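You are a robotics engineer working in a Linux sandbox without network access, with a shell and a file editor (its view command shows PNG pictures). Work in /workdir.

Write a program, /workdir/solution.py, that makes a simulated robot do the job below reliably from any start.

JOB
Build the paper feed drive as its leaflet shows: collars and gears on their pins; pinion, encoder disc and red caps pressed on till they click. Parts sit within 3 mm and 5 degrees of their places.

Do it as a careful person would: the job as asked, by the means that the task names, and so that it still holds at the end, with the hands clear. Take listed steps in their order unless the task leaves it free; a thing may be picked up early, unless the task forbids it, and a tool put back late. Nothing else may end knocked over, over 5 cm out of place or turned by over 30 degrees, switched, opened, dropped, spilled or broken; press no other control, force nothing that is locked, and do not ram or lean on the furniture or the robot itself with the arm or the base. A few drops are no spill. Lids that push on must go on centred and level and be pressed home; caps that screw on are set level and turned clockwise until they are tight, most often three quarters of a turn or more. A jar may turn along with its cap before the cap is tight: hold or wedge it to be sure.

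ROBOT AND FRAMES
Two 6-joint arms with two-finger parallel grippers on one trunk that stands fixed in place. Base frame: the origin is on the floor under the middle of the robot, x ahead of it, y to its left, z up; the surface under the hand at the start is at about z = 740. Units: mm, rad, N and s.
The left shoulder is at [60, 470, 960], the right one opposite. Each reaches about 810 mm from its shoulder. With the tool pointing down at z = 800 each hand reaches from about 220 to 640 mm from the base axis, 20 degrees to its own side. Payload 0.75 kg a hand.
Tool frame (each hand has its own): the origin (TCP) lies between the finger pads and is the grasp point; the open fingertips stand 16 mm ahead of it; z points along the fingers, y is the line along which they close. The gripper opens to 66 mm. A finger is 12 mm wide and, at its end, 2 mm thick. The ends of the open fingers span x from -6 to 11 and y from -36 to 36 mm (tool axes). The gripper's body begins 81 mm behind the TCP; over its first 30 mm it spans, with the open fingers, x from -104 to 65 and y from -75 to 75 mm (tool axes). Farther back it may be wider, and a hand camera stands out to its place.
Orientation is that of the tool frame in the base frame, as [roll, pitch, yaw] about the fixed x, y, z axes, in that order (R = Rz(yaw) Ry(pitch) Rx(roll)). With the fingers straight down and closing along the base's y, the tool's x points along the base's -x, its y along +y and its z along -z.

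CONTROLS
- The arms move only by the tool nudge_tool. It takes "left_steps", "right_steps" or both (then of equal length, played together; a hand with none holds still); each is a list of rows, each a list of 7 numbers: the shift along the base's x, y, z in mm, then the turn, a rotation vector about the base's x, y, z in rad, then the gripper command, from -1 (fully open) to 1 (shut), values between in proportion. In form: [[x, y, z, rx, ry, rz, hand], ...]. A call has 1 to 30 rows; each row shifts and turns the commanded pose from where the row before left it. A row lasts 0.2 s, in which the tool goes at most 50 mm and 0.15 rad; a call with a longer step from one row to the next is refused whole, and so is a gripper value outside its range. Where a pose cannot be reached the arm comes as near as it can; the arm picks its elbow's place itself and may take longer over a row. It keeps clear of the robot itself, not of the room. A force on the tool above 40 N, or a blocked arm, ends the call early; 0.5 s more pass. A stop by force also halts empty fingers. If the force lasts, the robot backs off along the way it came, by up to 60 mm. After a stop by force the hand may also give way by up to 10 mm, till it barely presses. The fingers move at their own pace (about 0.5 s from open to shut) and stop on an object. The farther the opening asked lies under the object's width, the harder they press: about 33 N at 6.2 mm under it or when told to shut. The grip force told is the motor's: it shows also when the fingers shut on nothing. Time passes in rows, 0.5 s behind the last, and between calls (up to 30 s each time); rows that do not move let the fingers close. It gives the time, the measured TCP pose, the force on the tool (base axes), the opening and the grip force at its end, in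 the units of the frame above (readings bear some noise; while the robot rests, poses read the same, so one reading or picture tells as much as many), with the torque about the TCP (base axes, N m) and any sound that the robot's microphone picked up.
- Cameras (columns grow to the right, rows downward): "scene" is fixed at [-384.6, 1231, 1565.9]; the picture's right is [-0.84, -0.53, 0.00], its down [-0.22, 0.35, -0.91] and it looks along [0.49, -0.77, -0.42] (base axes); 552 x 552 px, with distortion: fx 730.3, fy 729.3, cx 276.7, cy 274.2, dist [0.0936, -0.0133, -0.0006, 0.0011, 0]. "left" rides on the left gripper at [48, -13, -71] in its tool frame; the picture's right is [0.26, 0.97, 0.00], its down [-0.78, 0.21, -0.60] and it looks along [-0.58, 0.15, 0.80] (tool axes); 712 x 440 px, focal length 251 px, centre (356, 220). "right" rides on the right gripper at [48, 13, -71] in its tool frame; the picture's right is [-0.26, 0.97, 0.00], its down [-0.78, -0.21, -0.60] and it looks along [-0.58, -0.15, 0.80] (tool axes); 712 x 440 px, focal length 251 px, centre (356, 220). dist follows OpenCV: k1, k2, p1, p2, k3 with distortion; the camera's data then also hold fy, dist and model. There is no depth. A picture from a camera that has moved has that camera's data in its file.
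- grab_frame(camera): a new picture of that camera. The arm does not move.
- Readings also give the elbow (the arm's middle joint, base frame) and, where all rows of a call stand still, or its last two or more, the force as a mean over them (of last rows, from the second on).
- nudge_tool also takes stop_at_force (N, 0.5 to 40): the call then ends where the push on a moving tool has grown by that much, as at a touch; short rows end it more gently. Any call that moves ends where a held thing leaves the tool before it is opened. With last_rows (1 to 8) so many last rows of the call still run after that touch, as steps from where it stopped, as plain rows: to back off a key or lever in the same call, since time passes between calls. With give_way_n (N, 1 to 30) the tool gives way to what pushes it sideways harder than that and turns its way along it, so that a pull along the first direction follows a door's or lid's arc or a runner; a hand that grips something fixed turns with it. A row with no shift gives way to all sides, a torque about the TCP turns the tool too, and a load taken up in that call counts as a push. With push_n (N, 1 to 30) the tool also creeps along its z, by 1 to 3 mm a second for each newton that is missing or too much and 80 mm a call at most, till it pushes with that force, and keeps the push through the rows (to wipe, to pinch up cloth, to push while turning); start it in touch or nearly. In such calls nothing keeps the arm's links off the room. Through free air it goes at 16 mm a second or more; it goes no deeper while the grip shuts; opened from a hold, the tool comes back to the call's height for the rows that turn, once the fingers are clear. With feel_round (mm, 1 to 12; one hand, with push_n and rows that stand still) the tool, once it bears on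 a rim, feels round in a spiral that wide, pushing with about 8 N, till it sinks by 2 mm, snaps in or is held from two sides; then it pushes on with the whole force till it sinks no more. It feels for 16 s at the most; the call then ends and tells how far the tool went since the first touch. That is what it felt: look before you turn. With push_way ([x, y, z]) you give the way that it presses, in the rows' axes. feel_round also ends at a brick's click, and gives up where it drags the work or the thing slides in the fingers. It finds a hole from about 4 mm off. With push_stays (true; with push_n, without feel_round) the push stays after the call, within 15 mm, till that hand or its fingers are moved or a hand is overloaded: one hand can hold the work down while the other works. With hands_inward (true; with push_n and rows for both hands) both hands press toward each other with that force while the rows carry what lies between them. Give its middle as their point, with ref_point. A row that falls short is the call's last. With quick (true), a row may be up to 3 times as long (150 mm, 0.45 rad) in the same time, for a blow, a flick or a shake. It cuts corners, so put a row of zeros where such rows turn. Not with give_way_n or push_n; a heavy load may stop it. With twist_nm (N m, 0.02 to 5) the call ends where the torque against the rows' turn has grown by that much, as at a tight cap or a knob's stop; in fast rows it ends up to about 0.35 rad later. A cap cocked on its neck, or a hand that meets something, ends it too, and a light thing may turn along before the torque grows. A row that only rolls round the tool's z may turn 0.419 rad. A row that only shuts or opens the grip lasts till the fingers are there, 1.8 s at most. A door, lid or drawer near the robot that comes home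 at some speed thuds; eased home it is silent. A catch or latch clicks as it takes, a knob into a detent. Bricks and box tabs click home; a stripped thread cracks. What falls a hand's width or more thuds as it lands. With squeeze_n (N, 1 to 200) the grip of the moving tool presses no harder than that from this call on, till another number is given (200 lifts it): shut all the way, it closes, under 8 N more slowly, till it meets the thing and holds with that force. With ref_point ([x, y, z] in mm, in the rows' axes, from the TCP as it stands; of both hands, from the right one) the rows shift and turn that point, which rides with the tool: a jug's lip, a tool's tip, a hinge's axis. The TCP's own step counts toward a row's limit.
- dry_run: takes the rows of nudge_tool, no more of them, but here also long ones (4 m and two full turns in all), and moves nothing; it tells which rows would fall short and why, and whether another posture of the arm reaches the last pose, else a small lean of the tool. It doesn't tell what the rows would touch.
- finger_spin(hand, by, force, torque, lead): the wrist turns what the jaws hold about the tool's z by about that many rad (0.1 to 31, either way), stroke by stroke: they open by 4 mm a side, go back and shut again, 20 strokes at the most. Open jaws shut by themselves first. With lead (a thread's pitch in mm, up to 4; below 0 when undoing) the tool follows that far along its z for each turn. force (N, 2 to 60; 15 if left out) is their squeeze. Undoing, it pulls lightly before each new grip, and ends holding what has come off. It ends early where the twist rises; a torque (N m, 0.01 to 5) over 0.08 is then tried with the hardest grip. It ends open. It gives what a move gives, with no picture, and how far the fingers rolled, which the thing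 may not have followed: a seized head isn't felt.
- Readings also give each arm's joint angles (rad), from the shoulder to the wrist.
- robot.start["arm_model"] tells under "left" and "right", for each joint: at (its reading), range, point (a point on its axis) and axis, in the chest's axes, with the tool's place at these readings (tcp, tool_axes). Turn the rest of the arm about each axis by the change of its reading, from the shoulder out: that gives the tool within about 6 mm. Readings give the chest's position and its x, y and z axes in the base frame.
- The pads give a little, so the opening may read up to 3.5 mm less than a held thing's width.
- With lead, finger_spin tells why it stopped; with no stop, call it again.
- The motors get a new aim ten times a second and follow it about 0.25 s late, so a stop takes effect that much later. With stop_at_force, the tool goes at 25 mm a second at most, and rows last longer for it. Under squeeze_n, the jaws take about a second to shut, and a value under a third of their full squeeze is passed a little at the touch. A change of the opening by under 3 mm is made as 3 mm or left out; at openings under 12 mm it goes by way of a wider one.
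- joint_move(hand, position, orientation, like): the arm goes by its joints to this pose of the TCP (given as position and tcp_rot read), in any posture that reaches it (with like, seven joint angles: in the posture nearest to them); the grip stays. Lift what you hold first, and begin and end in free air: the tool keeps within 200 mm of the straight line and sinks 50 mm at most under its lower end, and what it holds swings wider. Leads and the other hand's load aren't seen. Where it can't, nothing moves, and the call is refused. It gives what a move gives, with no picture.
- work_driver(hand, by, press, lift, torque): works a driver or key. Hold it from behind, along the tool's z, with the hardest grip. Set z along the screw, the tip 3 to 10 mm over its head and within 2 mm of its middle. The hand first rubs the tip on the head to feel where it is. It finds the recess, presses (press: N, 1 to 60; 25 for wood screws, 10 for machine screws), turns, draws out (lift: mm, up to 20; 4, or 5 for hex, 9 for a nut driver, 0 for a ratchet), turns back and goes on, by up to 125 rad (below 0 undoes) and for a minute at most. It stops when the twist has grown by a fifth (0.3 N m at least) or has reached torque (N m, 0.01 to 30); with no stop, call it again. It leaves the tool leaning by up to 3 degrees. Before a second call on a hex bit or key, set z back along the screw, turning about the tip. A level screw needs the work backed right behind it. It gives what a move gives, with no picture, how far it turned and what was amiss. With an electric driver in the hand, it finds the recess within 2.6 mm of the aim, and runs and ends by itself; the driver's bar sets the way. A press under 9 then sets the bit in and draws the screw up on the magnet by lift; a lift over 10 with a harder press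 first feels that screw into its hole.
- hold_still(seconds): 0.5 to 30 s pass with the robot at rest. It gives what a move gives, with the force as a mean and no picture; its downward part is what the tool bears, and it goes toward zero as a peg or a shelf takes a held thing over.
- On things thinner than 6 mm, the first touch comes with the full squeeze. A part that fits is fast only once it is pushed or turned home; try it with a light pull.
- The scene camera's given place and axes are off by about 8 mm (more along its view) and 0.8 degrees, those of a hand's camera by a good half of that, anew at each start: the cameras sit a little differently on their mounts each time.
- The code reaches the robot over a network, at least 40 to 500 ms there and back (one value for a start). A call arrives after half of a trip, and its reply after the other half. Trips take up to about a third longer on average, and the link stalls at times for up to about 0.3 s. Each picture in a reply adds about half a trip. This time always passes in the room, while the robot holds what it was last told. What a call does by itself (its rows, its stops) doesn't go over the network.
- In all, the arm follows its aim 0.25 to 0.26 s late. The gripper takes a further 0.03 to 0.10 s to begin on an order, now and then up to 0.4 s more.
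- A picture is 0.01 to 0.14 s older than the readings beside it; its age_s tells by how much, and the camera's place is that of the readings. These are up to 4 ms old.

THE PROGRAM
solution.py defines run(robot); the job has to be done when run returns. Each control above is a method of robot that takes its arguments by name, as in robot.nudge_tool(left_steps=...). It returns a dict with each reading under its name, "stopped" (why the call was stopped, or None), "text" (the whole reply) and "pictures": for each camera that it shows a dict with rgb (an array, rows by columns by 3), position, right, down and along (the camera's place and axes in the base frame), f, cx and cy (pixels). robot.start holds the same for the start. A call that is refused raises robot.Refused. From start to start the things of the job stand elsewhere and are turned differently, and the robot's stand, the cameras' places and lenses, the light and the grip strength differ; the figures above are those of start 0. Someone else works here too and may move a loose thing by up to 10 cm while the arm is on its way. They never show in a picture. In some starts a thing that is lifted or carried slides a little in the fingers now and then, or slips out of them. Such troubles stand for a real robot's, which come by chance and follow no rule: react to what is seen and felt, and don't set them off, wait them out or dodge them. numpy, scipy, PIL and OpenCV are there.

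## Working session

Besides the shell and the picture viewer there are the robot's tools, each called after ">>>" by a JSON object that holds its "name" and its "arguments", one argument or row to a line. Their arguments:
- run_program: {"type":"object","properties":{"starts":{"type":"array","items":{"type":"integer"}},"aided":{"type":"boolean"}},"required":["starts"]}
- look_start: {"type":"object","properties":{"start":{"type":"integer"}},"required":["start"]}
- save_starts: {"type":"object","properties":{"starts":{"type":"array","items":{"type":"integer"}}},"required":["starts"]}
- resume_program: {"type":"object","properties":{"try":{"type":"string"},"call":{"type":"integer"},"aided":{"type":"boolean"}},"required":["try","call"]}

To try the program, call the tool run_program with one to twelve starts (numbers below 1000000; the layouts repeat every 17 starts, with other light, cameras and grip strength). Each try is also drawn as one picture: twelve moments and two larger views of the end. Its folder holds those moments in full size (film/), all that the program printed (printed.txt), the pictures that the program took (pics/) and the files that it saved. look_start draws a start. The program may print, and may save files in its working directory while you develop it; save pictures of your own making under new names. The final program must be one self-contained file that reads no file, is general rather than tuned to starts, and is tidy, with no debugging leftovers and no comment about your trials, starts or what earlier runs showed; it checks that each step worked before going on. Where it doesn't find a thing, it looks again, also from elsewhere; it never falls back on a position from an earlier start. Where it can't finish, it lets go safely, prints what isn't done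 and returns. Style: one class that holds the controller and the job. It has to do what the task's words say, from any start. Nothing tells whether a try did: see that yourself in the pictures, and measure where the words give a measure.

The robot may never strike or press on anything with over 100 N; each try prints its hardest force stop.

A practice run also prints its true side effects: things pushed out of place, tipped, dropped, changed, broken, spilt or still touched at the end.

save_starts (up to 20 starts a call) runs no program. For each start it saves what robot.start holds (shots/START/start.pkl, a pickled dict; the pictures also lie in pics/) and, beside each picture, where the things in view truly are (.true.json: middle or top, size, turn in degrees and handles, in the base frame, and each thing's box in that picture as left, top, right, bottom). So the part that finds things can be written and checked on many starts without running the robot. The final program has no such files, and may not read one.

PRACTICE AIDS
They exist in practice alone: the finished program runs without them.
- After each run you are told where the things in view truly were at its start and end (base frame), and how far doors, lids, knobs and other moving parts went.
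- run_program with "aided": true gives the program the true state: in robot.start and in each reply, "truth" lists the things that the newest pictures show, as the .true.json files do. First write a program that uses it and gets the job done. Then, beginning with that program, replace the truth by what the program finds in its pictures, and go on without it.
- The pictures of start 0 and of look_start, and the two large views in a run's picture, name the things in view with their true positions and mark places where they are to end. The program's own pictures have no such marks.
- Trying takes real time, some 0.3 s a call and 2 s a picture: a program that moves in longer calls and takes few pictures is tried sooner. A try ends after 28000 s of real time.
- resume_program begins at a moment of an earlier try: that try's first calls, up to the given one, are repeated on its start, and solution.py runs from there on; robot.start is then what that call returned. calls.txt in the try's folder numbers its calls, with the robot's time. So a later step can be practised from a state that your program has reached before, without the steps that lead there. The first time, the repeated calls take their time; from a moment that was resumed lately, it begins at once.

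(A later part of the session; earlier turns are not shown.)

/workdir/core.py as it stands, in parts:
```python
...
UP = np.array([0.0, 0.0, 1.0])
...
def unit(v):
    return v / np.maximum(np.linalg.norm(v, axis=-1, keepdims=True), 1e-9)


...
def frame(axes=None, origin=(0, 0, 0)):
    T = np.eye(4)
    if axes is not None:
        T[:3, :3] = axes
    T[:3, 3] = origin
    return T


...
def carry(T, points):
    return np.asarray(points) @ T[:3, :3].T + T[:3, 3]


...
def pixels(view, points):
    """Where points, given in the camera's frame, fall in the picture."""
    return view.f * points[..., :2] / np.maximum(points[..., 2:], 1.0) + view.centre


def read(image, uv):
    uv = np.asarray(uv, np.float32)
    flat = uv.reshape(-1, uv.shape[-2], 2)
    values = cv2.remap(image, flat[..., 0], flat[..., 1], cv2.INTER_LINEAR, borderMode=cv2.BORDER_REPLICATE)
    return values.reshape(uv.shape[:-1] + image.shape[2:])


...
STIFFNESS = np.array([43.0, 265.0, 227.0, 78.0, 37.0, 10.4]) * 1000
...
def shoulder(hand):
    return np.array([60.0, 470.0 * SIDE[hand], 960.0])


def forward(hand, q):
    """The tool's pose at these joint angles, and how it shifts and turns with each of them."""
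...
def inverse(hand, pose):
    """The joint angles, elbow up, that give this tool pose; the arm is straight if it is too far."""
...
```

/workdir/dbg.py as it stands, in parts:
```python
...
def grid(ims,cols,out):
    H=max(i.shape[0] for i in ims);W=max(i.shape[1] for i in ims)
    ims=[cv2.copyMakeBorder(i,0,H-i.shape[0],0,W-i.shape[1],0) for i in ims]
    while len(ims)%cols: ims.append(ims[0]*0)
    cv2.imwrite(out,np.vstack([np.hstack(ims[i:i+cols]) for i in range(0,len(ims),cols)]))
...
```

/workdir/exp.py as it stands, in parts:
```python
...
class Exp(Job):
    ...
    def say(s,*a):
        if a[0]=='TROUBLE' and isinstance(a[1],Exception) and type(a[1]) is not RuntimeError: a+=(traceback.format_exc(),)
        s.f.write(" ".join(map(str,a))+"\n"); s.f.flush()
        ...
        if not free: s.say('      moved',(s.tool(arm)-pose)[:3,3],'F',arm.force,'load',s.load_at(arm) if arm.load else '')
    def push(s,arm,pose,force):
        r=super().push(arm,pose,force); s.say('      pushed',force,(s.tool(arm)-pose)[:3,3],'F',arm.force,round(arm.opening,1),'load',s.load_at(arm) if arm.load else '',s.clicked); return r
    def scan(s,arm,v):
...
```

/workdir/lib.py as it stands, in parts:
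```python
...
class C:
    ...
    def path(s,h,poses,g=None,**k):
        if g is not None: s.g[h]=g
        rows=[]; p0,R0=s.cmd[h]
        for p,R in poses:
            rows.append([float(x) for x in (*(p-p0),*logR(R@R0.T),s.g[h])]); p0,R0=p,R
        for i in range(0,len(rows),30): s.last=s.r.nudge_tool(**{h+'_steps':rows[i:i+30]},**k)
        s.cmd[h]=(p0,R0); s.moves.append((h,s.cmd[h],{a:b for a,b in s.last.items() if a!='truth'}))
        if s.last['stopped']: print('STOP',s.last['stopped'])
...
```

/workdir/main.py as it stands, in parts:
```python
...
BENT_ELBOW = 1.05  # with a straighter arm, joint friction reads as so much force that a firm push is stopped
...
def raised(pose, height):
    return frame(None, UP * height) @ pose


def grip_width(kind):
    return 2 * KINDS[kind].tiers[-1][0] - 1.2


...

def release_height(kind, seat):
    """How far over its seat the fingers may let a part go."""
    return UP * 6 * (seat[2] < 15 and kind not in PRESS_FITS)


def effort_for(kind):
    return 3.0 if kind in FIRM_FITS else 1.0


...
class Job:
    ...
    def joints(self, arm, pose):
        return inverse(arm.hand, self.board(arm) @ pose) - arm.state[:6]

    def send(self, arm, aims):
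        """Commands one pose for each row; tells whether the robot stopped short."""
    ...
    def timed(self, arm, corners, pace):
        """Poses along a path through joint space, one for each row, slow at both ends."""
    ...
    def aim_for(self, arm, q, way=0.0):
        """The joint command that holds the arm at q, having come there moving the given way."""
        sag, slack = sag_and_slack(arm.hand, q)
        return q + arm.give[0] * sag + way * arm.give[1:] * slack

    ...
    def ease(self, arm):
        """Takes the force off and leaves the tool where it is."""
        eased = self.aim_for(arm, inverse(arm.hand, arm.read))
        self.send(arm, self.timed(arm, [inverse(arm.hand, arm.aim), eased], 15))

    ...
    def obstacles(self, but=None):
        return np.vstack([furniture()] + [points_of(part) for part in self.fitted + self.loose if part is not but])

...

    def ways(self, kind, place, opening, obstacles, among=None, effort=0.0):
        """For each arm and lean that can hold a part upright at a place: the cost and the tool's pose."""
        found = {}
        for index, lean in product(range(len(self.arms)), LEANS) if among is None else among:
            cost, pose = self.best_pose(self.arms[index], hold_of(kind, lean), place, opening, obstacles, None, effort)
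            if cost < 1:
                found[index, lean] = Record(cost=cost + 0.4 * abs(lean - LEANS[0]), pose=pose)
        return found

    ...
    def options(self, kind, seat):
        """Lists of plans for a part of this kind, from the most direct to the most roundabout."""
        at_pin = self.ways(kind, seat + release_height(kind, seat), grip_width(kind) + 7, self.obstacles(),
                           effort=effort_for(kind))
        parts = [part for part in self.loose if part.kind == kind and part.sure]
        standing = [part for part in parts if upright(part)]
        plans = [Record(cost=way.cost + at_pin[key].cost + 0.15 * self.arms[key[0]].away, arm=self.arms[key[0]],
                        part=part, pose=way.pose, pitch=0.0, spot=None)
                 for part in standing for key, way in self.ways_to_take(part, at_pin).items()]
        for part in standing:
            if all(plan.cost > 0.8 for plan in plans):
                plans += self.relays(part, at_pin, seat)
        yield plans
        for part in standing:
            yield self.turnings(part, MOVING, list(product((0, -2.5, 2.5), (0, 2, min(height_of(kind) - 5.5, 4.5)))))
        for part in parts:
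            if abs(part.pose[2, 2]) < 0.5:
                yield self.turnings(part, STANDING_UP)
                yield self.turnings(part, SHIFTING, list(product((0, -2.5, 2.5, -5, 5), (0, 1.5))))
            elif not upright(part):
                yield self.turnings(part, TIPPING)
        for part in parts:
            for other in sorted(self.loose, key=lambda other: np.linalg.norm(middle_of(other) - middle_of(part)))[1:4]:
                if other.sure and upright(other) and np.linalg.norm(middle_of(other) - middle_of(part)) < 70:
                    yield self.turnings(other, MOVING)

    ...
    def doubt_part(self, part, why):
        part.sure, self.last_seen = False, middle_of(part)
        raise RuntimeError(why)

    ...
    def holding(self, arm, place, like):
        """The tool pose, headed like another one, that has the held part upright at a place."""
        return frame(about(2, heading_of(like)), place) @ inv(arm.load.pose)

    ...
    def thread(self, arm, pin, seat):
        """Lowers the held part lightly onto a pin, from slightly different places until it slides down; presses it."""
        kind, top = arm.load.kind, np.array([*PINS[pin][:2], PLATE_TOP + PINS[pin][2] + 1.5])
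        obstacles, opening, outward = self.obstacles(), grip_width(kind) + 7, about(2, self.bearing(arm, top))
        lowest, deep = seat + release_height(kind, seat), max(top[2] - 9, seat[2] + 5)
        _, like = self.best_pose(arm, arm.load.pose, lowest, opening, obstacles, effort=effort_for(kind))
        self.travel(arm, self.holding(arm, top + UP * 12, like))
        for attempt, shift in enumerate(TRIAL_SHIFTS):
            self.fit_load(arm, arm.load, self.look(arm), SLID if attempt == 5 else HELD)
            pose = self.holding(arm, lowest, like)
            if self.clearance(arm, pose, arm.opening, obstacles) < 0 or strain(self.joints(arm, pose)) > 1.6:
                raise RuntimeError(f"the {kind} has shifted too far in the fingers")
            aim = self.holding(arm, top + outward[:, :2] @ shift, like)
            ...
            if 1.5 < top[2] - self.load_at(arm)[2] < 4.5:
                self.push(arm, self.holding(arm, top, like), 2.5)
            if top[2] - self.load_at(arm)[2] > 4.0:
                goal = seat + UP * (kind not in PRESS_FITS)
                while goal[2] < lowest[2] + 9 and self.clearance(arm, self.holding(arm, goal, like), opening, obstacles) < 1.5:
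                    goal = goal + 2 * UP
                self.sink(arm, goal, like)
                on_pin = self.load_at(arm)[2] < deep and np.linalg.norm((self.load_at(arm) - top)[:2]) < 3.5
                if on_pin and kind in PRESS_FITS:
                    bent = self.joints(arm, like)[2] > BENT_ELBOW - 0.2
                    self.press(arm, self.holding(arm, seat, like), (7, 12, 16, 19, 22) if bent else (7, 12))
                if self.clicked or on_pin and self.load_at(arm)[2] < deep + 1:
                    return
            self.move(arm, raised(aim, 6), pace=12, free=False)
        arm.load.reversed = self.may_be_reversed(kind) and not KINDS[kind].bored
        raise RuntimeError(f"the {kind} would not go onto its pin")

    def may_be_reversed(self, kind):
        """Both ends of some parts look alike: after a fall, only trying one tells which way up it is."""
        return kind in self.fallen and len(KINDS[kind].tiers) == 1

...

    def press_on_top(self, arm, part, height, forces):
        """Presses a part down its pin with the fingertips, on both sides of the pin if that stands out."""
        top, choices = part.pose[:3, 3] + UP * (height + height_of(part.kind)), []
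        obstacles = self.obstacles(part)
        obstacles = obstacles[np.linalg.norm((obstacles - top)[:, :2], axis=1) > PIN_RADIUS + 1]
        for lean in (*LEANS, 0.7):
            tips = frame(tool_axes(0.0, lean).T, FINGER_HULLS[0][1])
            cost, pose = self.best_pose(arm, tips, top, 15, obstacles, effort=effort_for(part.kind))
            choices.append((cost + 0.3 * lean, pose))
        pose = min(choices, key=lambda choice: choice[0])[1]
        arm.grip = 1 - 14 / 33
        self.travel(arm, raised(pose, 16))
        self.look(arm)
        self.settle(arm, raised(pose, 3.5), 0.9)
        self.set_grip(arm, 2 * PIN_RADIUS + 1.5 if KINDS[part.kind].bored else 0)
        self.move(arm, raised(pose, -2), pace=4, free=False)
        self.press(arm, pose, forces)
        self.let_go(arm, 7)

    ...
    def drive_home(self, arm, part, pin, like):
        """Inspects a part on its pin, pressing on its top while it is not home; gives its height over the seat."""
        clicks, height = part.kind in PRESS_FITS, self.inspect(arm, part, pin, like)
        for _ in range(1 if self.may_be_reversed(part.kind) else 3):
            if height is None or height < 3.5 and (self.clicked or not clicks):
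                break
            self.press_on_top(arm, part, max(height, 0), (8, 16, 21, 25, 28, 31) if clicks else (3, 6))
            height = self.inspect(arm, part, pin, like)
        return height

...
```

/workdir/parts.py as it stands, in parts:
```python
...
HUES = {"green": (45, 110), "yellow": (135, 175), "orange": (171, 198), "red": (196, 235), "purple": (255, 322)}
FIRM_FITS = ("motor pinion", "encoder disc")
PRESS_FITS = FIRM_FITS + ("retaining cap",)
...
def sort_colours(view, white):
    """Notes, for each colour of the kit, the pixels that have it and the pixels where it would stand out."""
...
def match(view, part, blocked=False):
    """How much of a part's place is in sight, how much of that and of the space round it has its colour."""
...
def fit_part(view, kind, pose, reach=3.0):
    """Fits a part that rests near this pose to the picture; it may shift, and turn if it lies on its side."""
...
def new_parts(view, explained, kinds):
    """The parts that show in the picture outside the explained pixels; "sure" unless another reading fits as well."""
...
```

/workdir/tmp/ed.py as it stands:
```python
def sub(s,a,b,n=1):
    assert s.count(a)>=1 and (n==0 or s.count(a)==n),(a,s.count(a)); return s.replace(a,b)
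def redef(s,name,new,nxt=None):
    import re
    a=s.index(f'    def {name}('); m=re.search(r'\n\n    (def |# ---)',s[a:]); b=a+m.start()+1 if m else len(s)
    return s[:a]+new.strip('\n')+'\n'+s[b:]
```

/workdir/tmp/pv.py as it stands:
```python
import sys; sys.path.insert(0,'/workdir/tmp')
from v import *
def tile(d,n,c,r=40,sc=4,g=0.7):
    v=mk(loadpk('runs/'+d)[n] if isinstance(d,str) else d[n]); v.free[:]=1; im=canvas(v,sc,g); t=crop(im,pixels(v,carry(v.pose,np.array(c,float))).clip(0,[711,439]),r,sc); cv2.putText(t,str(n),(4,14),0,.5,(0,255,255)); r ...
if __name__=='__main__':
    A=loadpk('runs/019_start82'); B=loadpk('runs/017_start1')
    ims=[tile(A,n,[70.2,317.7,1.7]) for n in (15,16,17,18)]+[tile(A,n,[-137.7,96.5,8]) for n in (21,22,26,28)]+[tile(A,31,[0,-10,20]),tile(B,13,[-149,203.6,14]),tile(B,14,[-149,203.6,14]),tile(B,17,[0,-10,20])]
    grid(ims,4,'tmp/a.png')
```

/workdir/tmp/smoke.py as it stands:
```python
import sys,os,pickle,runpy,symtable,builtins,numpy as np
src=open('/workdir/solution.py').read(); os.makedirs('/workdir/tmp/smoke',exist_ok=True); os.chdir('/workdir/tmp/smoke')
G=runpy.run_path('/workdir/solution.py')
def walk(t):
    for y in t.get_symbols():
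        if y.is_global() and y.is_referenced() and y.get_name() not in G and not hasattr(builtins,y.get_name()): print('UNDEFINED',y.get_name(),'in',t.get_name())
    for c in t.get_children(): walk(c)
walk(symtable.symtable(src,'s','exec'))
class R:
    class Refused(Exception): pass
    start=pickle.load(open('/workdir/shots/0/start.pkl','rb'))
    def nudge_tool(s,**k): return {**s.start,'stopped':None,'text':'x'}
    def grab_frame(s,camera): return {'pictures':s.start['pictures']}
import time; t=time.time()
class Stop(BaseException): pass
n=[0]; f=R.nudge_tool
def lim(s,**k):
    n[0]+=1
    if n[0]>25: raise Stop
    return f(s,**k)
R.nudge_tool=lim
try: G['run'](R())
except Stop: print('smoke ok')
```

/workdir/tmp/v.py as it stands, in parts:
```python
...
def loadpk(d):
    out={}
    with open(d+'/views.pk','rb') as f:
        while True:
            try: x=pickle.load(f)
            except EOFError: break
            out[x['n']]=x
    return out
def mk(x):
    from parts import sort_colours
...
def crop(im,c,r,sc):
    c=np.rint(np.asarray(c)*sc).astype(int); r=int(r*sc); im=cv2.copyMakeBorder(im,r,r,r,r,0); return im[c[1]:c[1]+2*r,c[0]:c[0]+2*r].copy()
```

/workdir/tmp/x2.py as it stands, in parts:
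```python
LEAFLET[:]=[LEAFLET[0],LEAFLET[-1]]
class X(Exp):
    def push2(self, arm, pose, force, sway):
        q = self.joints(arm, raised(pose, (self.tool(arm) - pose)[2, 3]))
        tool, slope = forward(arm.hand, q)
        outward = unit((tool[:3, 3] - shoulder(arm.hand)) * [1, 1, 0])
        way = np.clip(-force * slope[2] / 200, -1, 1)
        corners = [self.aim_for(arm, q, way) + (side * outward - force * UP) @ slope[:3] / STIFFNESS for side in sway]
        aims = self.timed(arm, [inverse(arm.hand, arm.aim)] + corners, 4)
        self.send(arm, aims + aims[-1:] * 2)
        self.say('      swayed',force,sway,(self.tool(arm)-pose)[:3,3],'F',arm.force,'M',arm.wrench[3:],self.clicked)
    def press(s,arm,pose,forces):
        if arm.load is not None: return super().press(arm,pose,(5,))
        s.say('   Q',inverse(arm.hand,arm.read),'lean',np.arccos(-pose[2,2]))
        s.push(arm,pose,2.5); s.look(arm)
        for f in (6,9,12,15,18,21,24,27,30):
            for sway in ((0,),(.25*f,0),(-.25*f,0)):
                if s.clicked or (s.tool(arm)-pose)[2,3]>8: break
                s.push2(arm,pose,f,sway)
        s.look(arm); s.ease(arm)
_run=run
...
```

```bash
cd /workdir; for s in 110 116 108 119; do echo == $s; grep "swayed\|   Q \|TROUBLE\|SEATED\|^PLAN" runs/025_start$s/out.txt | sed 's/  */ /g; s/(\([-0-9.]*\),[ 0]*)/\1/' | awk '/swayed/{ if ($3=="0" || $NF=="True") print; next} {print}' | cut -c1-165; done; echo; grep "^PLAN" runs/025_start113/out.txt | head -6 | cut -c1-200;  grep "^PLAN" runs/024_start113/out.txt | head -4 | cut -c1-200
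```

```text
== 110
PLAN t=30 motor pinion [ 0.07 -10.05 9.7 ] left 0.53 [-139.83 69.73 8.99] lean 0.47 [ 1.07 0.76 1.49 -0.6 0.94 -1.2 ] None 0.0 
 SEATED motor pinion -0.8 False
 Q [ 0.82 0.93 1.07 -0.19 0.65 -2.78] lean 0.4699999999999999
 swayed 6 0 [-0.24 0.86 1.63] F [ 6.6 -7.9 10.5] M [170. 170. 70.] False
 swayed 9 0 [-1.05 1.57 0.94] F [ 2.1 -3.6 13.9] M [60. 40. 30.] True
 SEATED motor pinion -0.1 True
PLAN t=136 encoder disc [ 0.07 -10.05 27.7 ] left 0.2 [-91.56 133.34 7.02] lean 0.47 [ 0.89 0.62 1.81 -0.79 0.56 -1.47] None 0.0 
 SEATED encoder disc 0.8 False
 Q [ 0.82 0.91 1.06 -0.19 0.68 -2.78] lean 0.4699999999999999
 swayed 6 0 [-0.22 -0.61 1.38] F [ 4.3 -4. 9.7] M [-20. 100. 70.] False
 swayed 9 0 [-0.55 -0.36 1.01] F [ 9.9 -10.6 10.9] M [ -10. -130. -40.] False
 swayed 12 0 [-1.2 -0.17 0.04] F [ 5.6 -4.9 18. ] M [ 50. 190. 90.] True
 SEATED encoder disc -0.5 True
== 116
PLAN t=78 motor pinion [ 0.07 -10.05 9.7 ] left 0.37 [ 70.19 317.93 1.69] lean 0.15 [ 0.17 1.09 0.76 -0.16 1.23 1.11] [-81.1 232. 0. ] -1.57 -1.5707963267948966
PLAN t=124 motor pinion [ 0.07 -10.05 9.7 ] left 0.07 [-87.41 230.25 7.7 ] lean 0.65 [ 0.12 0.63 1.88 1.05 0.72 -2.06] [-81.1 232. 0. ] 1.57 0.34
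TROUBLE the fingers did not close on the motor pinion
PLAN t=158 motor pinion [ 0.07 -10.05 9.7 ] left 0.07 [-84.38 232.03 7.69] lean 0.65 [ 0.12 0.62 1.91 1.11 0.66 -2.05] [-81.1 232. 0. ] 1.57 0.34
PLAN t=197 motor pinion [ 0.07 -10.05 9.7 ] left 0.63 [-82.18 231.57 8.99] lean 0.47 [ 0.52 0.56 1.92 -0.86 0.5 -1.51] None 0.0 
 SEATED motor pinion 0.4 False
 Q [ 0.71 0.93 1.1 -0.27 0.6 -2.69] lean 0.56
 swayed 6 0 [0.49 1.04 1.93] F [1.9 0.3 9.8] M [-300. -410. -150.] False
 swayed 9 0 [-0.21 1.82 1.83] F [ 9.3 -8.8 12.2] M [60. 50. 60.] False
 swayed 12 0 [-1.66 2.67 0.56] F [ 1.2 -2. 14.5] M [-330. -440. -140.] True
 SEATED motor pinion 0.8 True
PLAN t=297 encoder disc [ 0.07 -10.05 27.7 ] left 0.31 [-143.76 175.45 7.01] lean 0.56 [ 0.77 0.54 2.04 -1.13 0.57 -1.06] None 0.0 
 SEATED encoder disc 0.9 False
 Q [ 0.74 0.92 1.07 -0.38 0.67 -2.48] lean 0.56
 swayed 6 0 [-0.07 0.25 1.57] F [ 7.6 -6.7 10.3] M [10. 40. 90.] False
 swayed 9 0 [-0.8 0.52 1.53] F [ 8. -6.5 11.3] M [-290. -170. -30.] False
 swayed 12 0 [-0.99 1.01 0.43] F [ 11.8 -11.1 14.5] M [240. 10. 100.] True
 SEATED encoder disc -0.5 True
== 108
PLAN t=29 motor pinion [ 0.07 -10.05 9.7 ] left 0.45 [-82.79 81.41 8.99] lean 0.47 [ 0.99 0.61 1.81 -0.77 0.52 -1.63] None 0.0 
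 SEATED motor pinion 1.1 False
 Q [ 0.89 0.91 1.06 -0.21 0.87 -2.51] lean 0.3299999999999999
 swayed 6 0 [0.2 0.06 0.67] F [-0.1 0. 9.1] M [-220. -280. -70.] False
 swayed 9 0 [-0.2 0.58 0.37] F [ 10.9 -14. 13.1] M [190. 20. 50.] False
 swayed 9 -2.25 [-1.5 0.88 -0.49] F [ 3. -2.9 15.9] M [250. 10. 10.] True
 SEATED motor pinion -0.3 True
PLAN t=118 encoder disc [ 0.07 -10.05 27.7 ] left 0.18 [-72.92 170.24 7.01] lean 0.47 [ 0.88 0.54 1.99 -0.89 0.53 -1.33] None 0.0 
 SEATED encoder disc 0.2 False
 Q [ 0.89 0.89 1.05 -0.21 0.89 -2.52] lean 0.3299999999999999
 swayed 6 0 [-0.22 0.35 1.88] F [ 2.7 -2.3 9.2] M [-100. -110. -30.] False
 swayed 9 0 [-0.42 0.65 1.69] F [ 5.1 -6.5 11.6] M [120. -20. -20.] False
 swayed 12 0 [-1.32 1.26 0.7 ] F [ 6.7 -8. 16. ] M [ 70. 190. 70.] True
 SEATED encoder disc -0.5 True
== 119
PLAN t=53 motor pinion [ 0.07 -10.05 9.7 ] left 0.88 [-14.62 259.9 8.99] lean 0.56 [ 0.66 0.65 1.79 -0.96 0.52 -1.42] None 0.0 
 SEATED motor pinion 1.7 False
 Q [ 0.91 0.99 1.04 -0.55 0.49 -2.32] lean 0.6999999999999998
 swayed 6 0 [ 0.6 -0.06 0.59] F [ 8. -9.5 8.4] M [ 60. 50. 120.] False
 swayed 9 0 [0.28 0.23 0.48] F [ 8.4 -10.3 10.6] M [-160. -70. 70.] False
 swayed 12 0 [ 0.06 1.33 -0.5 ] F [ 8.3 -11.6 13.8] M [ 30. 60. 160.] True
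 SEATED motor pinion 0.4 True
PLAN t=156 encoder disc [ 0.07 -10.05 27.7 ] right 0.41 [-93.25 120.39 7. ] lean 0.56 [ 1.05 1.08 0.87 -0.29 0.67 -2.6 ] None 0.0 
 SEATED encoder disc 1.0 False
 Q [ 0.81 0.89 1.09 -0.22 0.71 -2.65] lean 0.4699999999999999
 swayed 6 0 [-0.92 -0.12 0.66] F [-1. -0.8 9.4] M [ 200. -350. 110.] False
 swayed 9 0 [-1.32 -0.45 0.48] F [ 6.8 6.4 12.3] M [ 20. -150. 30.] False
 swayed 12 0 [-2.13 -1.14 -0.54] F [ 4.4 5.7 15.2] M [-160. -110. 30.] True
 SEATED encoder disc -0.3 True

PLAN t=31 motor pinion [  0.07 -10.05   9.7 ] left 0.14 [-97.88 219.71   8.98] lean 0.18 [ 0.61  0.65  1.62 -0.08  0.71 -2.53] [-105.1  168.     0. ] 0.0 0.0
PLAN t=65 motor pinion [  0.07 -10.05   9.7 ] left 0.13 [-105.8  168.6    9. ] lean 0.33 [ 0.72  0.66  1.65 -0.26  0.56 -2.37] [-105.1  168.     0. ] 0.0 0.0
PLAN t=94 motor pinion [  0.07 -10.05   9.7 ] left 0.13 [-104.93  167.22    9.  ] lean 0.33 [ 0.72  0.66  1.64 -0.25  0.56 -2.38] [-105.1  168.     0. ] 0.0 0.0
PLAN t=122 motor pinion [  0.07 -10.05   9.7 ] left 0.13 [-105.37  167.92    9.  ] lean 0.33 [ 0.72  0.66  1.64 -0.25  0.56 -2.38] [-105.1  168.     0. ] 0.0 0.0
PLAN t=153 motor pinion [  0.07 -10.05   9.7 ] left 0.13 [-104.54  167.51    9.  ] lean 0.33 [ 0.72  0.66  1.64 -0.25  0.56 -2.38] [-105.1  168.     0. ] 0.0 0.0
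PLAN t=182 motor pinion [  0.07 -10.05   9.7 ] left 0.13 [-103.84  168.93    9.  ] lean 0.33 [ 0.71  0.66  1.64 -0.25  0.56 -2.38] [-105.1  168.     0. ] 0.0 0.0
PLAN t=64 motor pinion [  0.07 -10.05   9.7 ] left 1.44 [-97.79 219.4    8.98] lean 0.47 [ 0.71  0.62  1.78 -0.69  0.54 -1.65] [-121.1    0.     0. ] 0.0 0.0
PLAN t=98 motor pinion [  0.07 -10.05   9.7 ] right 1.15 [-121.62   -2.21    9.  ] lean 0.47 [ 0.94  0.83  1.35 -0.41  0.58 -2.32] None 0.0 
PLAN t=242 orange gear [-11.14 -34.03   9.7 ] right 0.1 [  43.12 -296.36    9.01] lean 0.56 [ 0.4   0.78  1.49 -0.71  0.54 -1.9 ] None 0.0 
PLAN t=306 white gear [-12.75  17.72   9.7 ] right 0.29 [-140.95 -131.52    8.99] lean 0.63 [ 0.91  0.62  1.89 -1.15  0.52 -1.25] None 0.0 
```

```bash
cd /workdir; sed '1d; s/^class X(Exp):/class X(Exp):\n    RESUME=("024_start110",472)/' tmp/x2.py > tmp/x3.py; python3 mk.py dev tmp/x3.py; head -4 tmp/x3.py; grep -n "ADVANCE" runs/024_start113/out.txt | tail -2; grep -v " miss " runs/024_start113/out.txt | tail -52 | grep -v look | cut -c1-150
```

```text
class X(Exp):
    RESUME=("024_start110",472)
    def push2(self, arm, pose, force, sway):
        q = self.joints(arm, raised(pose, (self.tool(arm) - pose)[2, 3]))
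655:ADVANCE call 543
682:ADVANCE call 565
    held 12.9 0.5 [-0.02  0.04 -0.02] [-0.04  0.03] at [ 3.74  0.55 14.13]
      moved [ 1.7  -2.07  5.53] F [-17.5  15.    2.8] load [  1.28 -11.58  37.28]
      moved [-0.64 -0.58 -2.01] F [-1.9  1.5 -2.9] load [ -1.19 -10.06  41.66]
    held 12.9 0.51 [ 0.03  0.04 -0.02] [-0.04  0.04] at [ 3.75  0.51 14.16]
      moved [ 2.58 -1.8   9.2 ] F [-12.1  10.9   2.8] load [  1.84 -11.    40.99]
      moved [ 0.34 -0.23  0.9 ] F [ 8.6 -7.5 -2.3] load [-0.5  -9.37 44.61]
    held 12.9 0.48 [-0.03 -0.05 -0.02] [-0.03  0.03] at [ 3.71  0.56 14.16]
      moved [ 1.2  -0.74  4.74] F [ 0.4 -0.3 -0.9] load [ 1.45 -9.68 36.56]
      moved [ 1.55 -0.28  6.46] F [-1.8  0.9  1.3] load [ 1.78 -9.15 50.22]
    held 12.9 0.51 [ 0.    0.01 -0.02] [-0.03  0.03] at [ 3.7   0.56 14.17]
      moved [ 0.67 -0.53  2.68] F [-12.3  10.5   0.3] load [ -0.45 -10.68  34.39]
      pushed 2.5 [-0.85 -0.06 -5.88] F [-4.7  2.3  2.2] 12.9 load [ -0.73 -10.09  31.82] False
      moved [ 0.07 -0.51  1.74] F [ 14.4 -12.   -1.1] load [  0.13 -10.63  29.49]
      pushed 7 [-0.41  0.21  1.26] F [ 7.1 -6.3  7.7] 12.9 load [-0.36 -9.87 28.97] False
      pushed 12 [-0.55  0.38  0.86] F [ 13.  -11.5  11.5] 12.9 load [-0.55 -9.65 28.52] False
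  threaded [0.71 1.13 0.7  0.27 0.69 2.8 ]
      moved [ 0.61 -0.52  2.4 ] F [-5.1  3.7 -1.5] load 
    SEATED encoder disc 1.2 False
  TOPPRESS
      moved [ 0.92 -1.47  3.21] F [ 11.7 -12.6  -2.7] load 
      pushed 8 [-0.53  0.51  0.34] F [ 15.5 -14.8   9.4] 0.0 load  False
      pushed 16 [-2.68  2.34 -0.39] F [ 14.5 -15.6  18.3] 0.0 load  False
      pushed 21 [-3.9   3.67 -1.02] F [ 3.4 -3.9 24.7] 0.0 load  False
      moved [-1.17 -0.59  0.56] F [-0.4 -1.2 -1.9] load 
    SEATED encoder disc 1.9 False
  TOPPRESS
      moved [ 0.28 -0.6   3.78] F [ 2.8 -2.4 -1.9] load 
      pushed 8 [-0.78  0.47  0.38] F [-3.3  3.4 10.8] 0.0 load  False
      pushed 16 [-1.6   1.32 -0.45] F [ 17.5 -19.3  18.1] 0.0 load  False
      pushed 21 [-2.46  2.16 -0.64] F [ 6.8 -9.3 23.4] 0.0 load  False
   | EVENT ['stopped in row 4 (left hand): the force on the tool passed its limit at 40 N (the readings are from after the stop); the commanded pose i
      pushed 25 [-3.51  2.4   0.31] F [-7.5  7.1  1.2] 0.0 load  False
      moved [ 0.77 -0.1  -4.72] F [ 17.3 -17.2  -4.6] load 
    SEATED encoder disc 0.1 False
  TOPPRESS
      moved [ 1.34 -0.68  3.79] F [-6.5  9.   0.7] load 
      pushed 8 [-0.91  1.77  1.37] F [-3.6  3.6 11.8] 0.0 load  False
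   | EVENT ['heard: snap']
      pushed 16 [-1.78  2.92  1.05] F [ 1.1  0.2 19.8] 0.0 load  True
      moved [ 0.94 -0.63  0.22] F [-0.9  0.6 -2. ] load 
    SEATED encoder disc 0.4 True
END 1482.6 18
```

>>> {"name": "resume_program", "arguments": {
  "try": "024_start110",
  "call": 472,
  "aided": true
}}

```text
start 110: the program ran to its end; ended at 964 s after 42 calls; force stops 0; side effects: none; picture: runs/026_start110/film.png
truly, at the start (base frame, mm): white gear middle [557.0, -155.0, 755.0], turned -90.0 degrees; black gear middle [479.0, -205.0, 755.0], turned -62.0 degrees; short collar middle [508.0, 311.0, 750.0], turned -62.0 degrees; cream gear middle [550.0, 210.0, 755.0], turned -90.0 degrees; tall collar middle [431.0, 64.0, 755.0], turned 54.0 degrees; orange gear middle [427.0, 15.0, 755.0], turned 127.0 degrees; grey gear middle [562.0, 285.0, 755.0], turned -90.0 degrees; short collar middle [372.0, 150.0, 750.0], turned -44.0 degrees; green gear middle [557.0, -238.0, 755.0], turned -90.0 degrees; tall collar middle [454.0, 265.0, 755.0], turned -96.0 degrees; motor pinion middle [385.0, 99.0, 755.0], turned 25.0 degrees; encoder disc middle [433.0, 163.0, 753.0], turned -100.0 degrees; retaining cap middle [379.0, 292.0, 752.0], turned -35.0 degrees; retaining cap middle [621.0, 257.0, 746.0], turned -7.0 degrees; retaining cap middle [391.0, -244.0, 752.0], turned -3.0 degrees; retaining cap middle [372.0, 234.0, 752.0], turned -56.0 degrees
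truly, at the end (base frame, mm): white gear middle [512.0, 48.0, 765.0], turned -59.0 degrees; black gear middle [530.0, 80.0, 774.0], turned 0.0 degrees; cream gear middle [517.0, 115.0, 783.0], turned -108.0 degrees; tall collar middle [515.0, -62.0, 765.0], turned 41.0 degrees; orange gear middle [513.0, -4.0, 765.0], turned 121.0 degrees; grey gear middle [527.0, -28.0, 774.0], turned -146.0 degrees; green gear middle [515.0, -62.0, 783.0], turned -65.0 degrees; tall collar middle [516.0, 115.0, 765.0], turned -129.0 degrees; encoder disc middle [524.0, 20.0, 781.0], turned -142.0 degrees; retaining cap middle [513.0, -3.0, 781.0], turned -104.0 degrees; retaining cap middle [517.0, 115.0, 799.0], turned -23.0 degrees; retaining cap middle [515.0, -62.0, 799.0], turned 31.0 degrees; retaining cap middle [511.0, 48.0, 781.0], turned -86.0 degrees; retaining cap middle [530.0, 80.0, 790.0], turned 83.0 degrees; retaining cap middle [527.0, -28.0, 790.0], turned -96.0 degrees; waste ink beaker middle [670.0, -415.0, 778.0], turned -90.0 degrees
END 964.3 18
```

```bash
cd /workdir; grep "swayed\|   Q \|TROUBLE\|SEATED\|^PLAN\|pushed" runs/026_start110/out.txt | sed 's/  */ /g' | cut -c1-150; cat > tmp/a.py <<'E'
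import sys; sys.path.insert(0,'/workdir/tmp')
from pv import *
A=loadpk('runs/024_start110'); B=loadpk('runs/026_start110')
k=sorted(B); print(k)
ims=[tile(A,n,[0,-10,38],r=60,sc=3,g=1.3) for n in (118,119,120,121)]+[tile(B,n,[0,-10,38],r=60,sc=3,g=1.3) for n in k[-4:]]
grid(ims,4,'tmp/a.png')
E
python3 tmp/a.py
```

```text
PLAN t=894 encoder disc [ 0.07 -10.05 27.7 ] left 0.36 [-91.69 133.42 7.01] lean 0.47 [ 0.89 0.62 1.81 -0.79 0.56 -1.46] None 0.0 
 pushed 5 [-0.17 0.08 0.91] F [-5.3 6.2 9.3] 12.6 load [-0.16 -9.92 28.56] False
 SEATED encoder disc 1.1 False
 Q [ 0.82 0.91 1.06 -0.2 0.68 -2.76] lean 0.4699999999999999
 pushed 2.5 [ 0.8 -0.39 1.36] F [ 7. -5.9 3.7] 0.0 load False
 swayed 6 (0,) [ 0.55 -0.14 0.97] F [ 11.4 -12.2 8.9] M [ 70. 100. 20.] False
 swayed 6 (1.5, 0) [ 0.55 -0.14 0.97] F [ 11.7 -11.8 8.8] M [ 60. 180. 70.] False
 swayed 6 (-1.5, 0) [-0.47 0.78 0.93] F [-0.1 0.5 9.5] M [-300. -130. 10.] False
 swayed 9 (0,) [-0.64 0.82 0.52] F [ 4.6 -4.8 12.4] M [-230. -270. -80.] False
 swayed 9 (2.25, 0) [-0.61 0.84 0.46] F [ 6.9 -7.2 13.2] M [ 70. 120. 70.] False
 swayed 9 (-2.25, 0) [-0.64 0.61 -0.37] F [ 9.5 -9.8 12.1] M [ 30. 120. 70.] True
 SEATED encoder disc -0.1 True
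[113, 114, 115, 116, 117, 118, 119, 120, 121]
```

View /workdir/tmp/a.png

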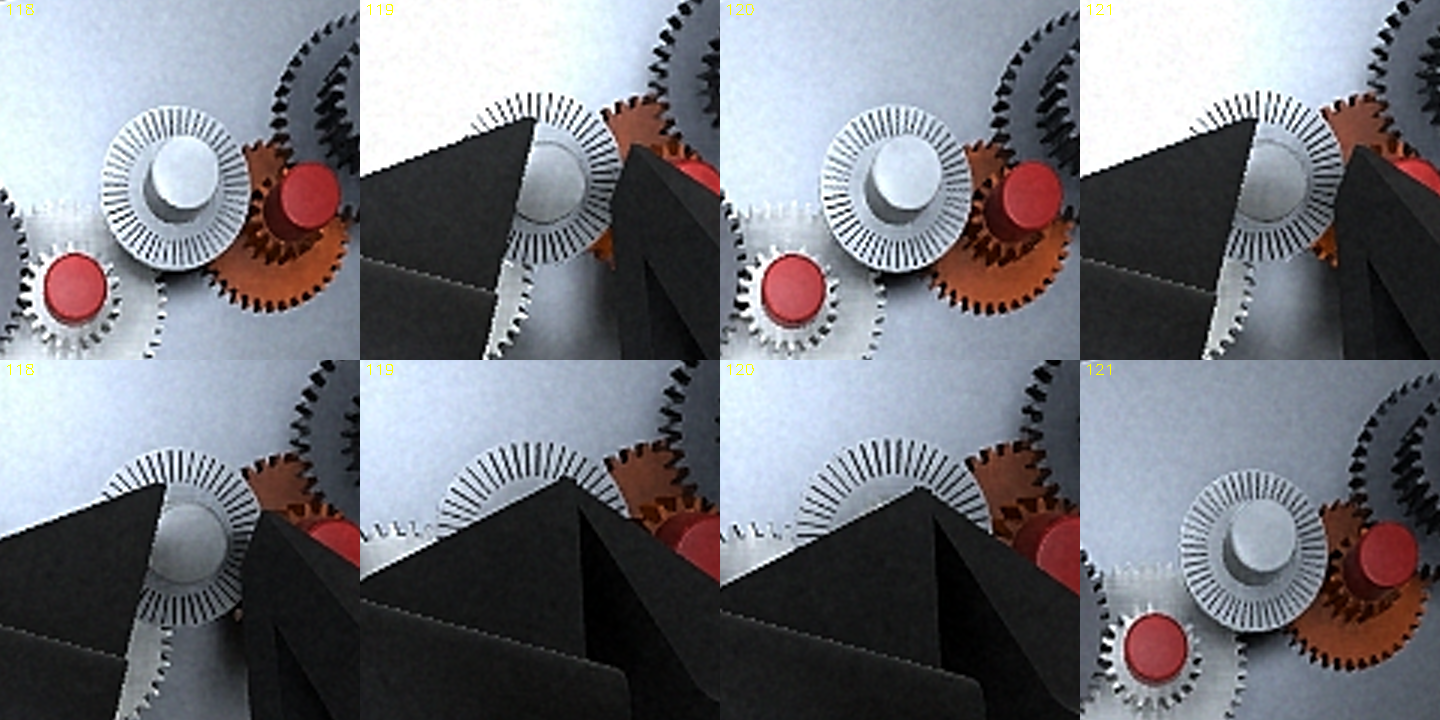

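```bash
cd /workdir; cat > tmp/e4.py <<'E'
import sys; sys.path.insert(0,'/workdir/tmp')
from ed import *
s=open('main.py').read()
s=redef(s,'push','''
    def push(self, arm, pose, force, sway=0.0):
        """Bears down with a force, over or under a pose: each joint's aim lies off by its torque.

        Swaying that force outward and inward by some share of it frees a part that jams on its pin.
        """
        q = self.joints(arm, raised(pose, (self.tool(arm) - pose)[2, 3]))
        tool, slope = forward(arm.hand, q)
        outward = unit((tool[:3, 3] - shoulder(arm.hand)) * [1, 1, 0])
        resting, aims = self.aim_for(arm, q, np.clip(-force * slope[2] / 200, -1, 1)), [arm.aim]
        for share in (0, sway, -sway, 0) if sway else (0,):
            aim = resting + force * (share * outward - UP) @ slope[:3] / STIFFNESS
            aims += self.timed(arm, [inverse(arm.hand, aims[-1]), aim], 8)
            aims += aims[-1:] * 2
        self.send(arm, aims[1:])
''')
s=redef(s,'press','''
    def press(self, arm, pose, forces, sway=0.0):
        """Pushes down at a pose, harder and harder, until something clicks or the tool slides or backs off."""
        for force in forces:
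            off = (self.tool(arm) - pose)[:3, 3]
            if self.clicked or np.hypot(*off[:2]) > 4.5 or off[2] > 8:
                break
            self.push(arm, pose, force, sway * (force > 7))
        self.ease(arm)
''')
s=sub(s,'''                if on_pin and kind in PRESS_FITS:
                    bent = self.joints(arm, like)[2] > BENT_ELBOW - 0.2
                    self.press(arm, self.holding(arm, seat, like), (7, 12, 16, 19, 22) if bent else (7, 12))
''','''                if on_pin and goal[2] == seat[2]:
                    self.press(arm, self.holding(arm, seat, like), (4,) if kind in FIRM_FITS else (7, 10, 13, 16))
''')
s=sub(s,"        self.press(arm, pose, forces)\n","        self.press(arm, pose, forces, sway=0.25)\n")
s=sub(s,"(8, 16, 21, 25, 28, 31) if clicks else (3, 6)","(2.5, 6, 9, 11, 13, 16, 19, 22) if clicks else (2.5, 5, 8)")
s=sub(s,"range(1 if self.may_be_reversed(part.kind) else 3)","range(2 if self.may_be_reversed(part.kind) else 5)")
s=sub(s,'''def release_height(kind, seat):
    """How far over its seat the fingers may let a part go."""
    return UP * 6 * (seat[2] < 15 and kind not in PRESS_FITS)''','''def release_place(seat):
    """Where the fingers may let a part go: low on the plate the other pins are in their way."""
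    return seat + UP * 6 * (seat[2] < 15)''')
s=sub(s,'''        at_pin = self.ways(kind, seat + release_height(kind, seat), grip_width(kind) + 7, self.obstacles(),
                           effort=effort_for(kind))
''','''        at_pin = self.ways(kind, release_place(seat), grip_width(kind) + 7, self.obstacles(), None, effort_for(kind), 1.6)
        limit = max(1.0, min((way.cost for way in at_pin.values()), default=0) + 0.3)
        at_pin = {key: way for key, way in at_pin.items() if way.cost < limit}
''')
s=sub(s,"seat + release_height(kind, seat), max","release_place(seat), max")
s=sub(s,"among=None, effort=0.0):","among=None, effort=0.0, limit=1.0):")
s=sub(s,"            if cost < 1:\n                found","            if cost < limit:\n                found")
s=sub(s,'''FIRM_FITS = ''','''FIRM_FITS = ''',0) if 'FIRM_FITS = ' in s else s
open('main.py','w').write(s)
e=open('exp.py').read()
e=sub(e,"def push(s,arm,pose,force):\n        r=super().push(arm,pose,force)","def push(s,arm,pose,force,sway=0.):\n        r=super().push(arm,pose,force,sway)")
e=sub(e,"    def press_on_top(","    def doubt_part(s,part,why):\n        s.say('    opening',s.busy.opening); super().doubt_part(part,why)\n    def press_on_top(")
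open('exp.py','w').write(e)
E
python3 tmp/e4.py; grep -n -B8 -A8 "TROUBLE" runs/025_start116/out.txt | cut -c1-170;  (for L in 4 11; do python3 tmp/plan.py $L & done; wait) | sort -n
```

```text
63-   look#24 l 365 0.47 [-0.63 -0.25  0.26] [-0.04  0.1  -0.1 ]
64-      miss l 4 [-0.84  1.26 -2.92] [1.46 6.46 3.97]
65-      miss l 2 [-1.14  1.26 -2.82] [1.94 4.93 5.16]
66-      miss l 2 [-1.43  1.16 -2.51] [4.84 9.13 1.76]
67-      miss l 2 [-1.83  1.46 -2.61] [4.83 9.13 1.76]
68-      moved [ 2.31 -1.53  4.87] F [-4.7  0.   6.3] load 
69-   look#25 l 295 0.45 [-0.16 -0.04 -0.02] [ 0.03  0.02 -0.02]
70-    held 14.1 0.3 [-0. -0. -0.] [0. 0.] at [ 9.07 -3.33 13.12]
71:TROUBLE the fingers did not close on the motor pinion
72-      moved [ 0.65  0.48 -0.44] F [ 1.3  0.3 -2.2] load 
73-      miss l 3 [-0.62 -0.46  0.57] [-2.48  0.85  1.22]
74-ADVANCE call 69
75-      miss l 21 [ 1.32 -1.9   2.17] [-1.39 -4.35 -1.1 ]
76-   look#26 l 346 0.7 [ 0.14  0.52 -1.4 ] [0.05 0.03 0.3 ]
77-    new motor pinion [-84.38 232.03   7.69] LYING [-0.33  0.95  0.  ] True 0.89 0.6
78-PLAN t=158 motor pinion [  0.07 -10.05   9.7 ] left 0.07 [-84.38 232.03   7.69] lean 0.65 [ 0.12  0.62  1.91  1.11  0.66 -2.05] [-81.1 232.    0. ] 1.57 0.34
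79-      miss l 23 [1.48 0.04 0.01] [-2.1  -5.93  0.68]
4 [575. -20.] 8s r56:1.1[0.96]{0.6 l0.63 q1.02} r56:0.1 r63:0.3 l56:0.9 r56:1.0 l47:0.5>r47:0.2 l47:0.2 l47:1.0>r47:0.7 r47:1.0>l56:0.8 r47:0.2 l47:0.2 r47:0.4 l63:0.6 l63:0.5 r47:0.5 - - r63:1.1[0.94]{0.2 l0.70 q1.07}
11 [575. -20.] 10s l47:1.4>r56:1.1[0.96]{0.6 l0.63 q1.02} r56:0.1 r63:0.3 l56:0.9 l47:1.2>r47:0.9 l56:0.6>r47:0.2 l47:0.2 l47:1.0>r47:0.7 r47:1.1>l63:0.8 r47:0.2 l47:0.2 r47:0.4 r63:0.4 l63:0.6 r47:0.3 r47:0.1 l47:0.5 l47:1.3>r56:1.0[0.94]{0.2 l0.70 q1.07}
```

```bash
cd /workdir; grep -n "cream\|^PLAN" runs/025_start116/out.txt | cut -c1-150; grep -n "cream" runs/024_start116/out.txt | head -5| cut -c1-150; cat > tmp/a.py <<'E'
import sys; sys.path.insert(0,'/workdir/tmp')
from pv import *
A=loadpk('runs/025_start116'); ims=[]
for n in sorted(A)[:27]:
    v=mk(A[n]); v.pose=A[n]['pose']; sort_colours(v,A[n]['white'])
    p=Record(kind='cream gear',pose=frame(None,[-50,230,0])); m=match(v,p)
    if m.seen>.5:
        f=fit_part(v,'cream gear',p.pose); print(n,round(m.seen,2),'sup %.2f fill %.2f spill %.2f score %.2f'%(f.fit.support,f.match.fill,f.match.spill,f.score),[(q.kind,round(q.score,2)) for q in new_parts(v,v.free==0,['cream gear'])])
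        t=tile(A,n,[-50,230,8],r=90,sc=2,g=1); h=v.colours['yellow']; mm=cv2.resize(np.dstack([h[0]&h[1]]*3).astype(np.uint8)*255,None,fx=2,fy=2); ims+=[t,crop(mm,pixels(v,carry(v.pose,np.array([-50,230,8.]))),90,2)]
grid(ims[:8],4,'tmp/a.png')
E
python3 tmp/a.py
```

```text
37:PLAN t=78 motor pinion [  0.07 -10.05   9.7 ] left 0.37 [ 70.19 317.93   1.69] lean 0.15 [ 0.17  1.09  0.76 -0.16  1.23  1.11] [-81.1 232.    0. ] 
59:PLAN t=124 motor pinion [  0.07 -10.05   9.7 ] left 0.07 [-87.41 230.25   7.7 ] lean 0.65 [ 0.12  0.63  1.88  1.05  0.72 -2.06] [-81.1 232.    0. ]
78:PLAN t=158 motor pinion [  0.07 -10.05   9.7 ] left 0.07 [-84.38 232.03   7.69] lean 0.65 [ 0.12  0.62  1.91  1.11  0.66 -2.05] [-81.1 232.    0. ]
100:PLAN t=197 motor pinion [  0.07 -10.05   9.7 ] left 0.63 [-82.18 231.57   8.99] lean 0.47 [ 0.52  0.56  1.92 -0.86  0.5  -1.51] None 0.0 
146:PLAN t=297 encoder disc [  0.07 -10.05  27.7 ] left 0.31 [-143.76  175.45    7.01] lean 0.56 [ 0.77  0.54  2.04 -1.13  0.57 -1.06] None 0.0 
45:    new cream gear [-50.68 230.79   8.99] up True 0.77 0
244:TROUBLE not done: the tall collar on the cream pin
248:TROUBLE not done: the cream gear on the cream pin
254:TROUBLE not done: the retaining cap on the cream pin
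3 1.0 sup 0.81 fill 0.86 spill 0.00 score 0.84 []
4 1.0 sup 0.85 fill 0.86 spill 0.00 score 0.85 []
9 1.0 sup 0.68 fill 0.88 spill 0.00 score 0.78 []
12 1.0 sup 0.60 fill 0.88 spill 0.00 score 0.74 [('cream gear', np.float64(0.77))]
13 0.82 sup 0.72 fill 0.97 spill 0.00 score 0.85 [('cream gear', np.float64(0.88))]
14 1.0 sup 0.84 fill 0.98 spill 0.00 score 0.91 [('cream gear', np.float64(0.94))]
15 1.0 sup 0.65 fill 0.95 spill 0.00 score 0.80 [('cream gear', np.float64(0.84))]
16 1.0 sup 0.80 fill 0.98 spill 0.00 score 0.89 [('cream gear', np.float64(0.92))]
20 0.85 sup 0.60 fill 0.96 spill 0.00 score 0.78 [('cream gear', np.float64(0.84))]
21 0.86 sup 0.78 fill 0.97 spill 0.00 score 0.88 [('cream gear', np.float64(0.91))]
22 1.0 sup 0.64 fill 0.93 spill 0.00 score 0.79 [('cream gear', np.float64(0.83))]
23 1.0 sup 0.47 fill 0.95 spill 0.00 score 0.71 [('cream gear', np.float64(0.68))]
24 0.86 sup 0.41 fill 0.89 spill 0.00 score 0.65 []
25 0.69 sup 0.58 fill 0.84 spill 0.00 score 0.71 []
26 0.94 sup 0.58 fill 0.93 spill 0.00 score 0.76 [('cream gear', np.float64(0.79))]
27 1.0 sup 0.49 fill 0.91 spill 0.00 score 0.70 [('cream gear', np.float64(0.72))]
28 0.9 sup 0.61 fill 0.92 spill 0.00 score 0.76 []
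29 0.73 sup 0.35 fill 0.84 spill 0.00 score 0.60 []
```

View /workdir/tmp/a.png

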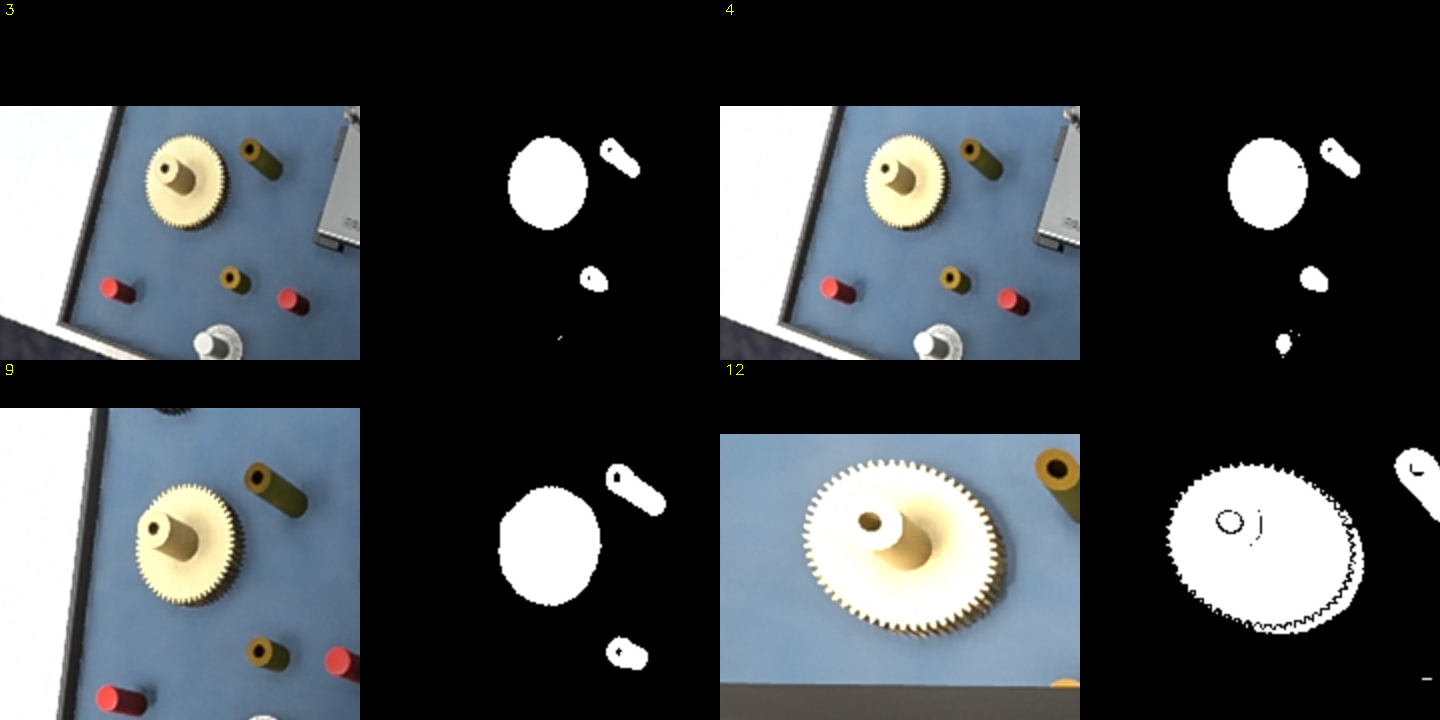

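```bash
cd /workdir; python3 mk.py dev && python3 tmp/smoke.py
```

```text
UNDEFINED lean in top
UNDEFINED pitch in top
t=0 the plate was not found
smoke ok
```

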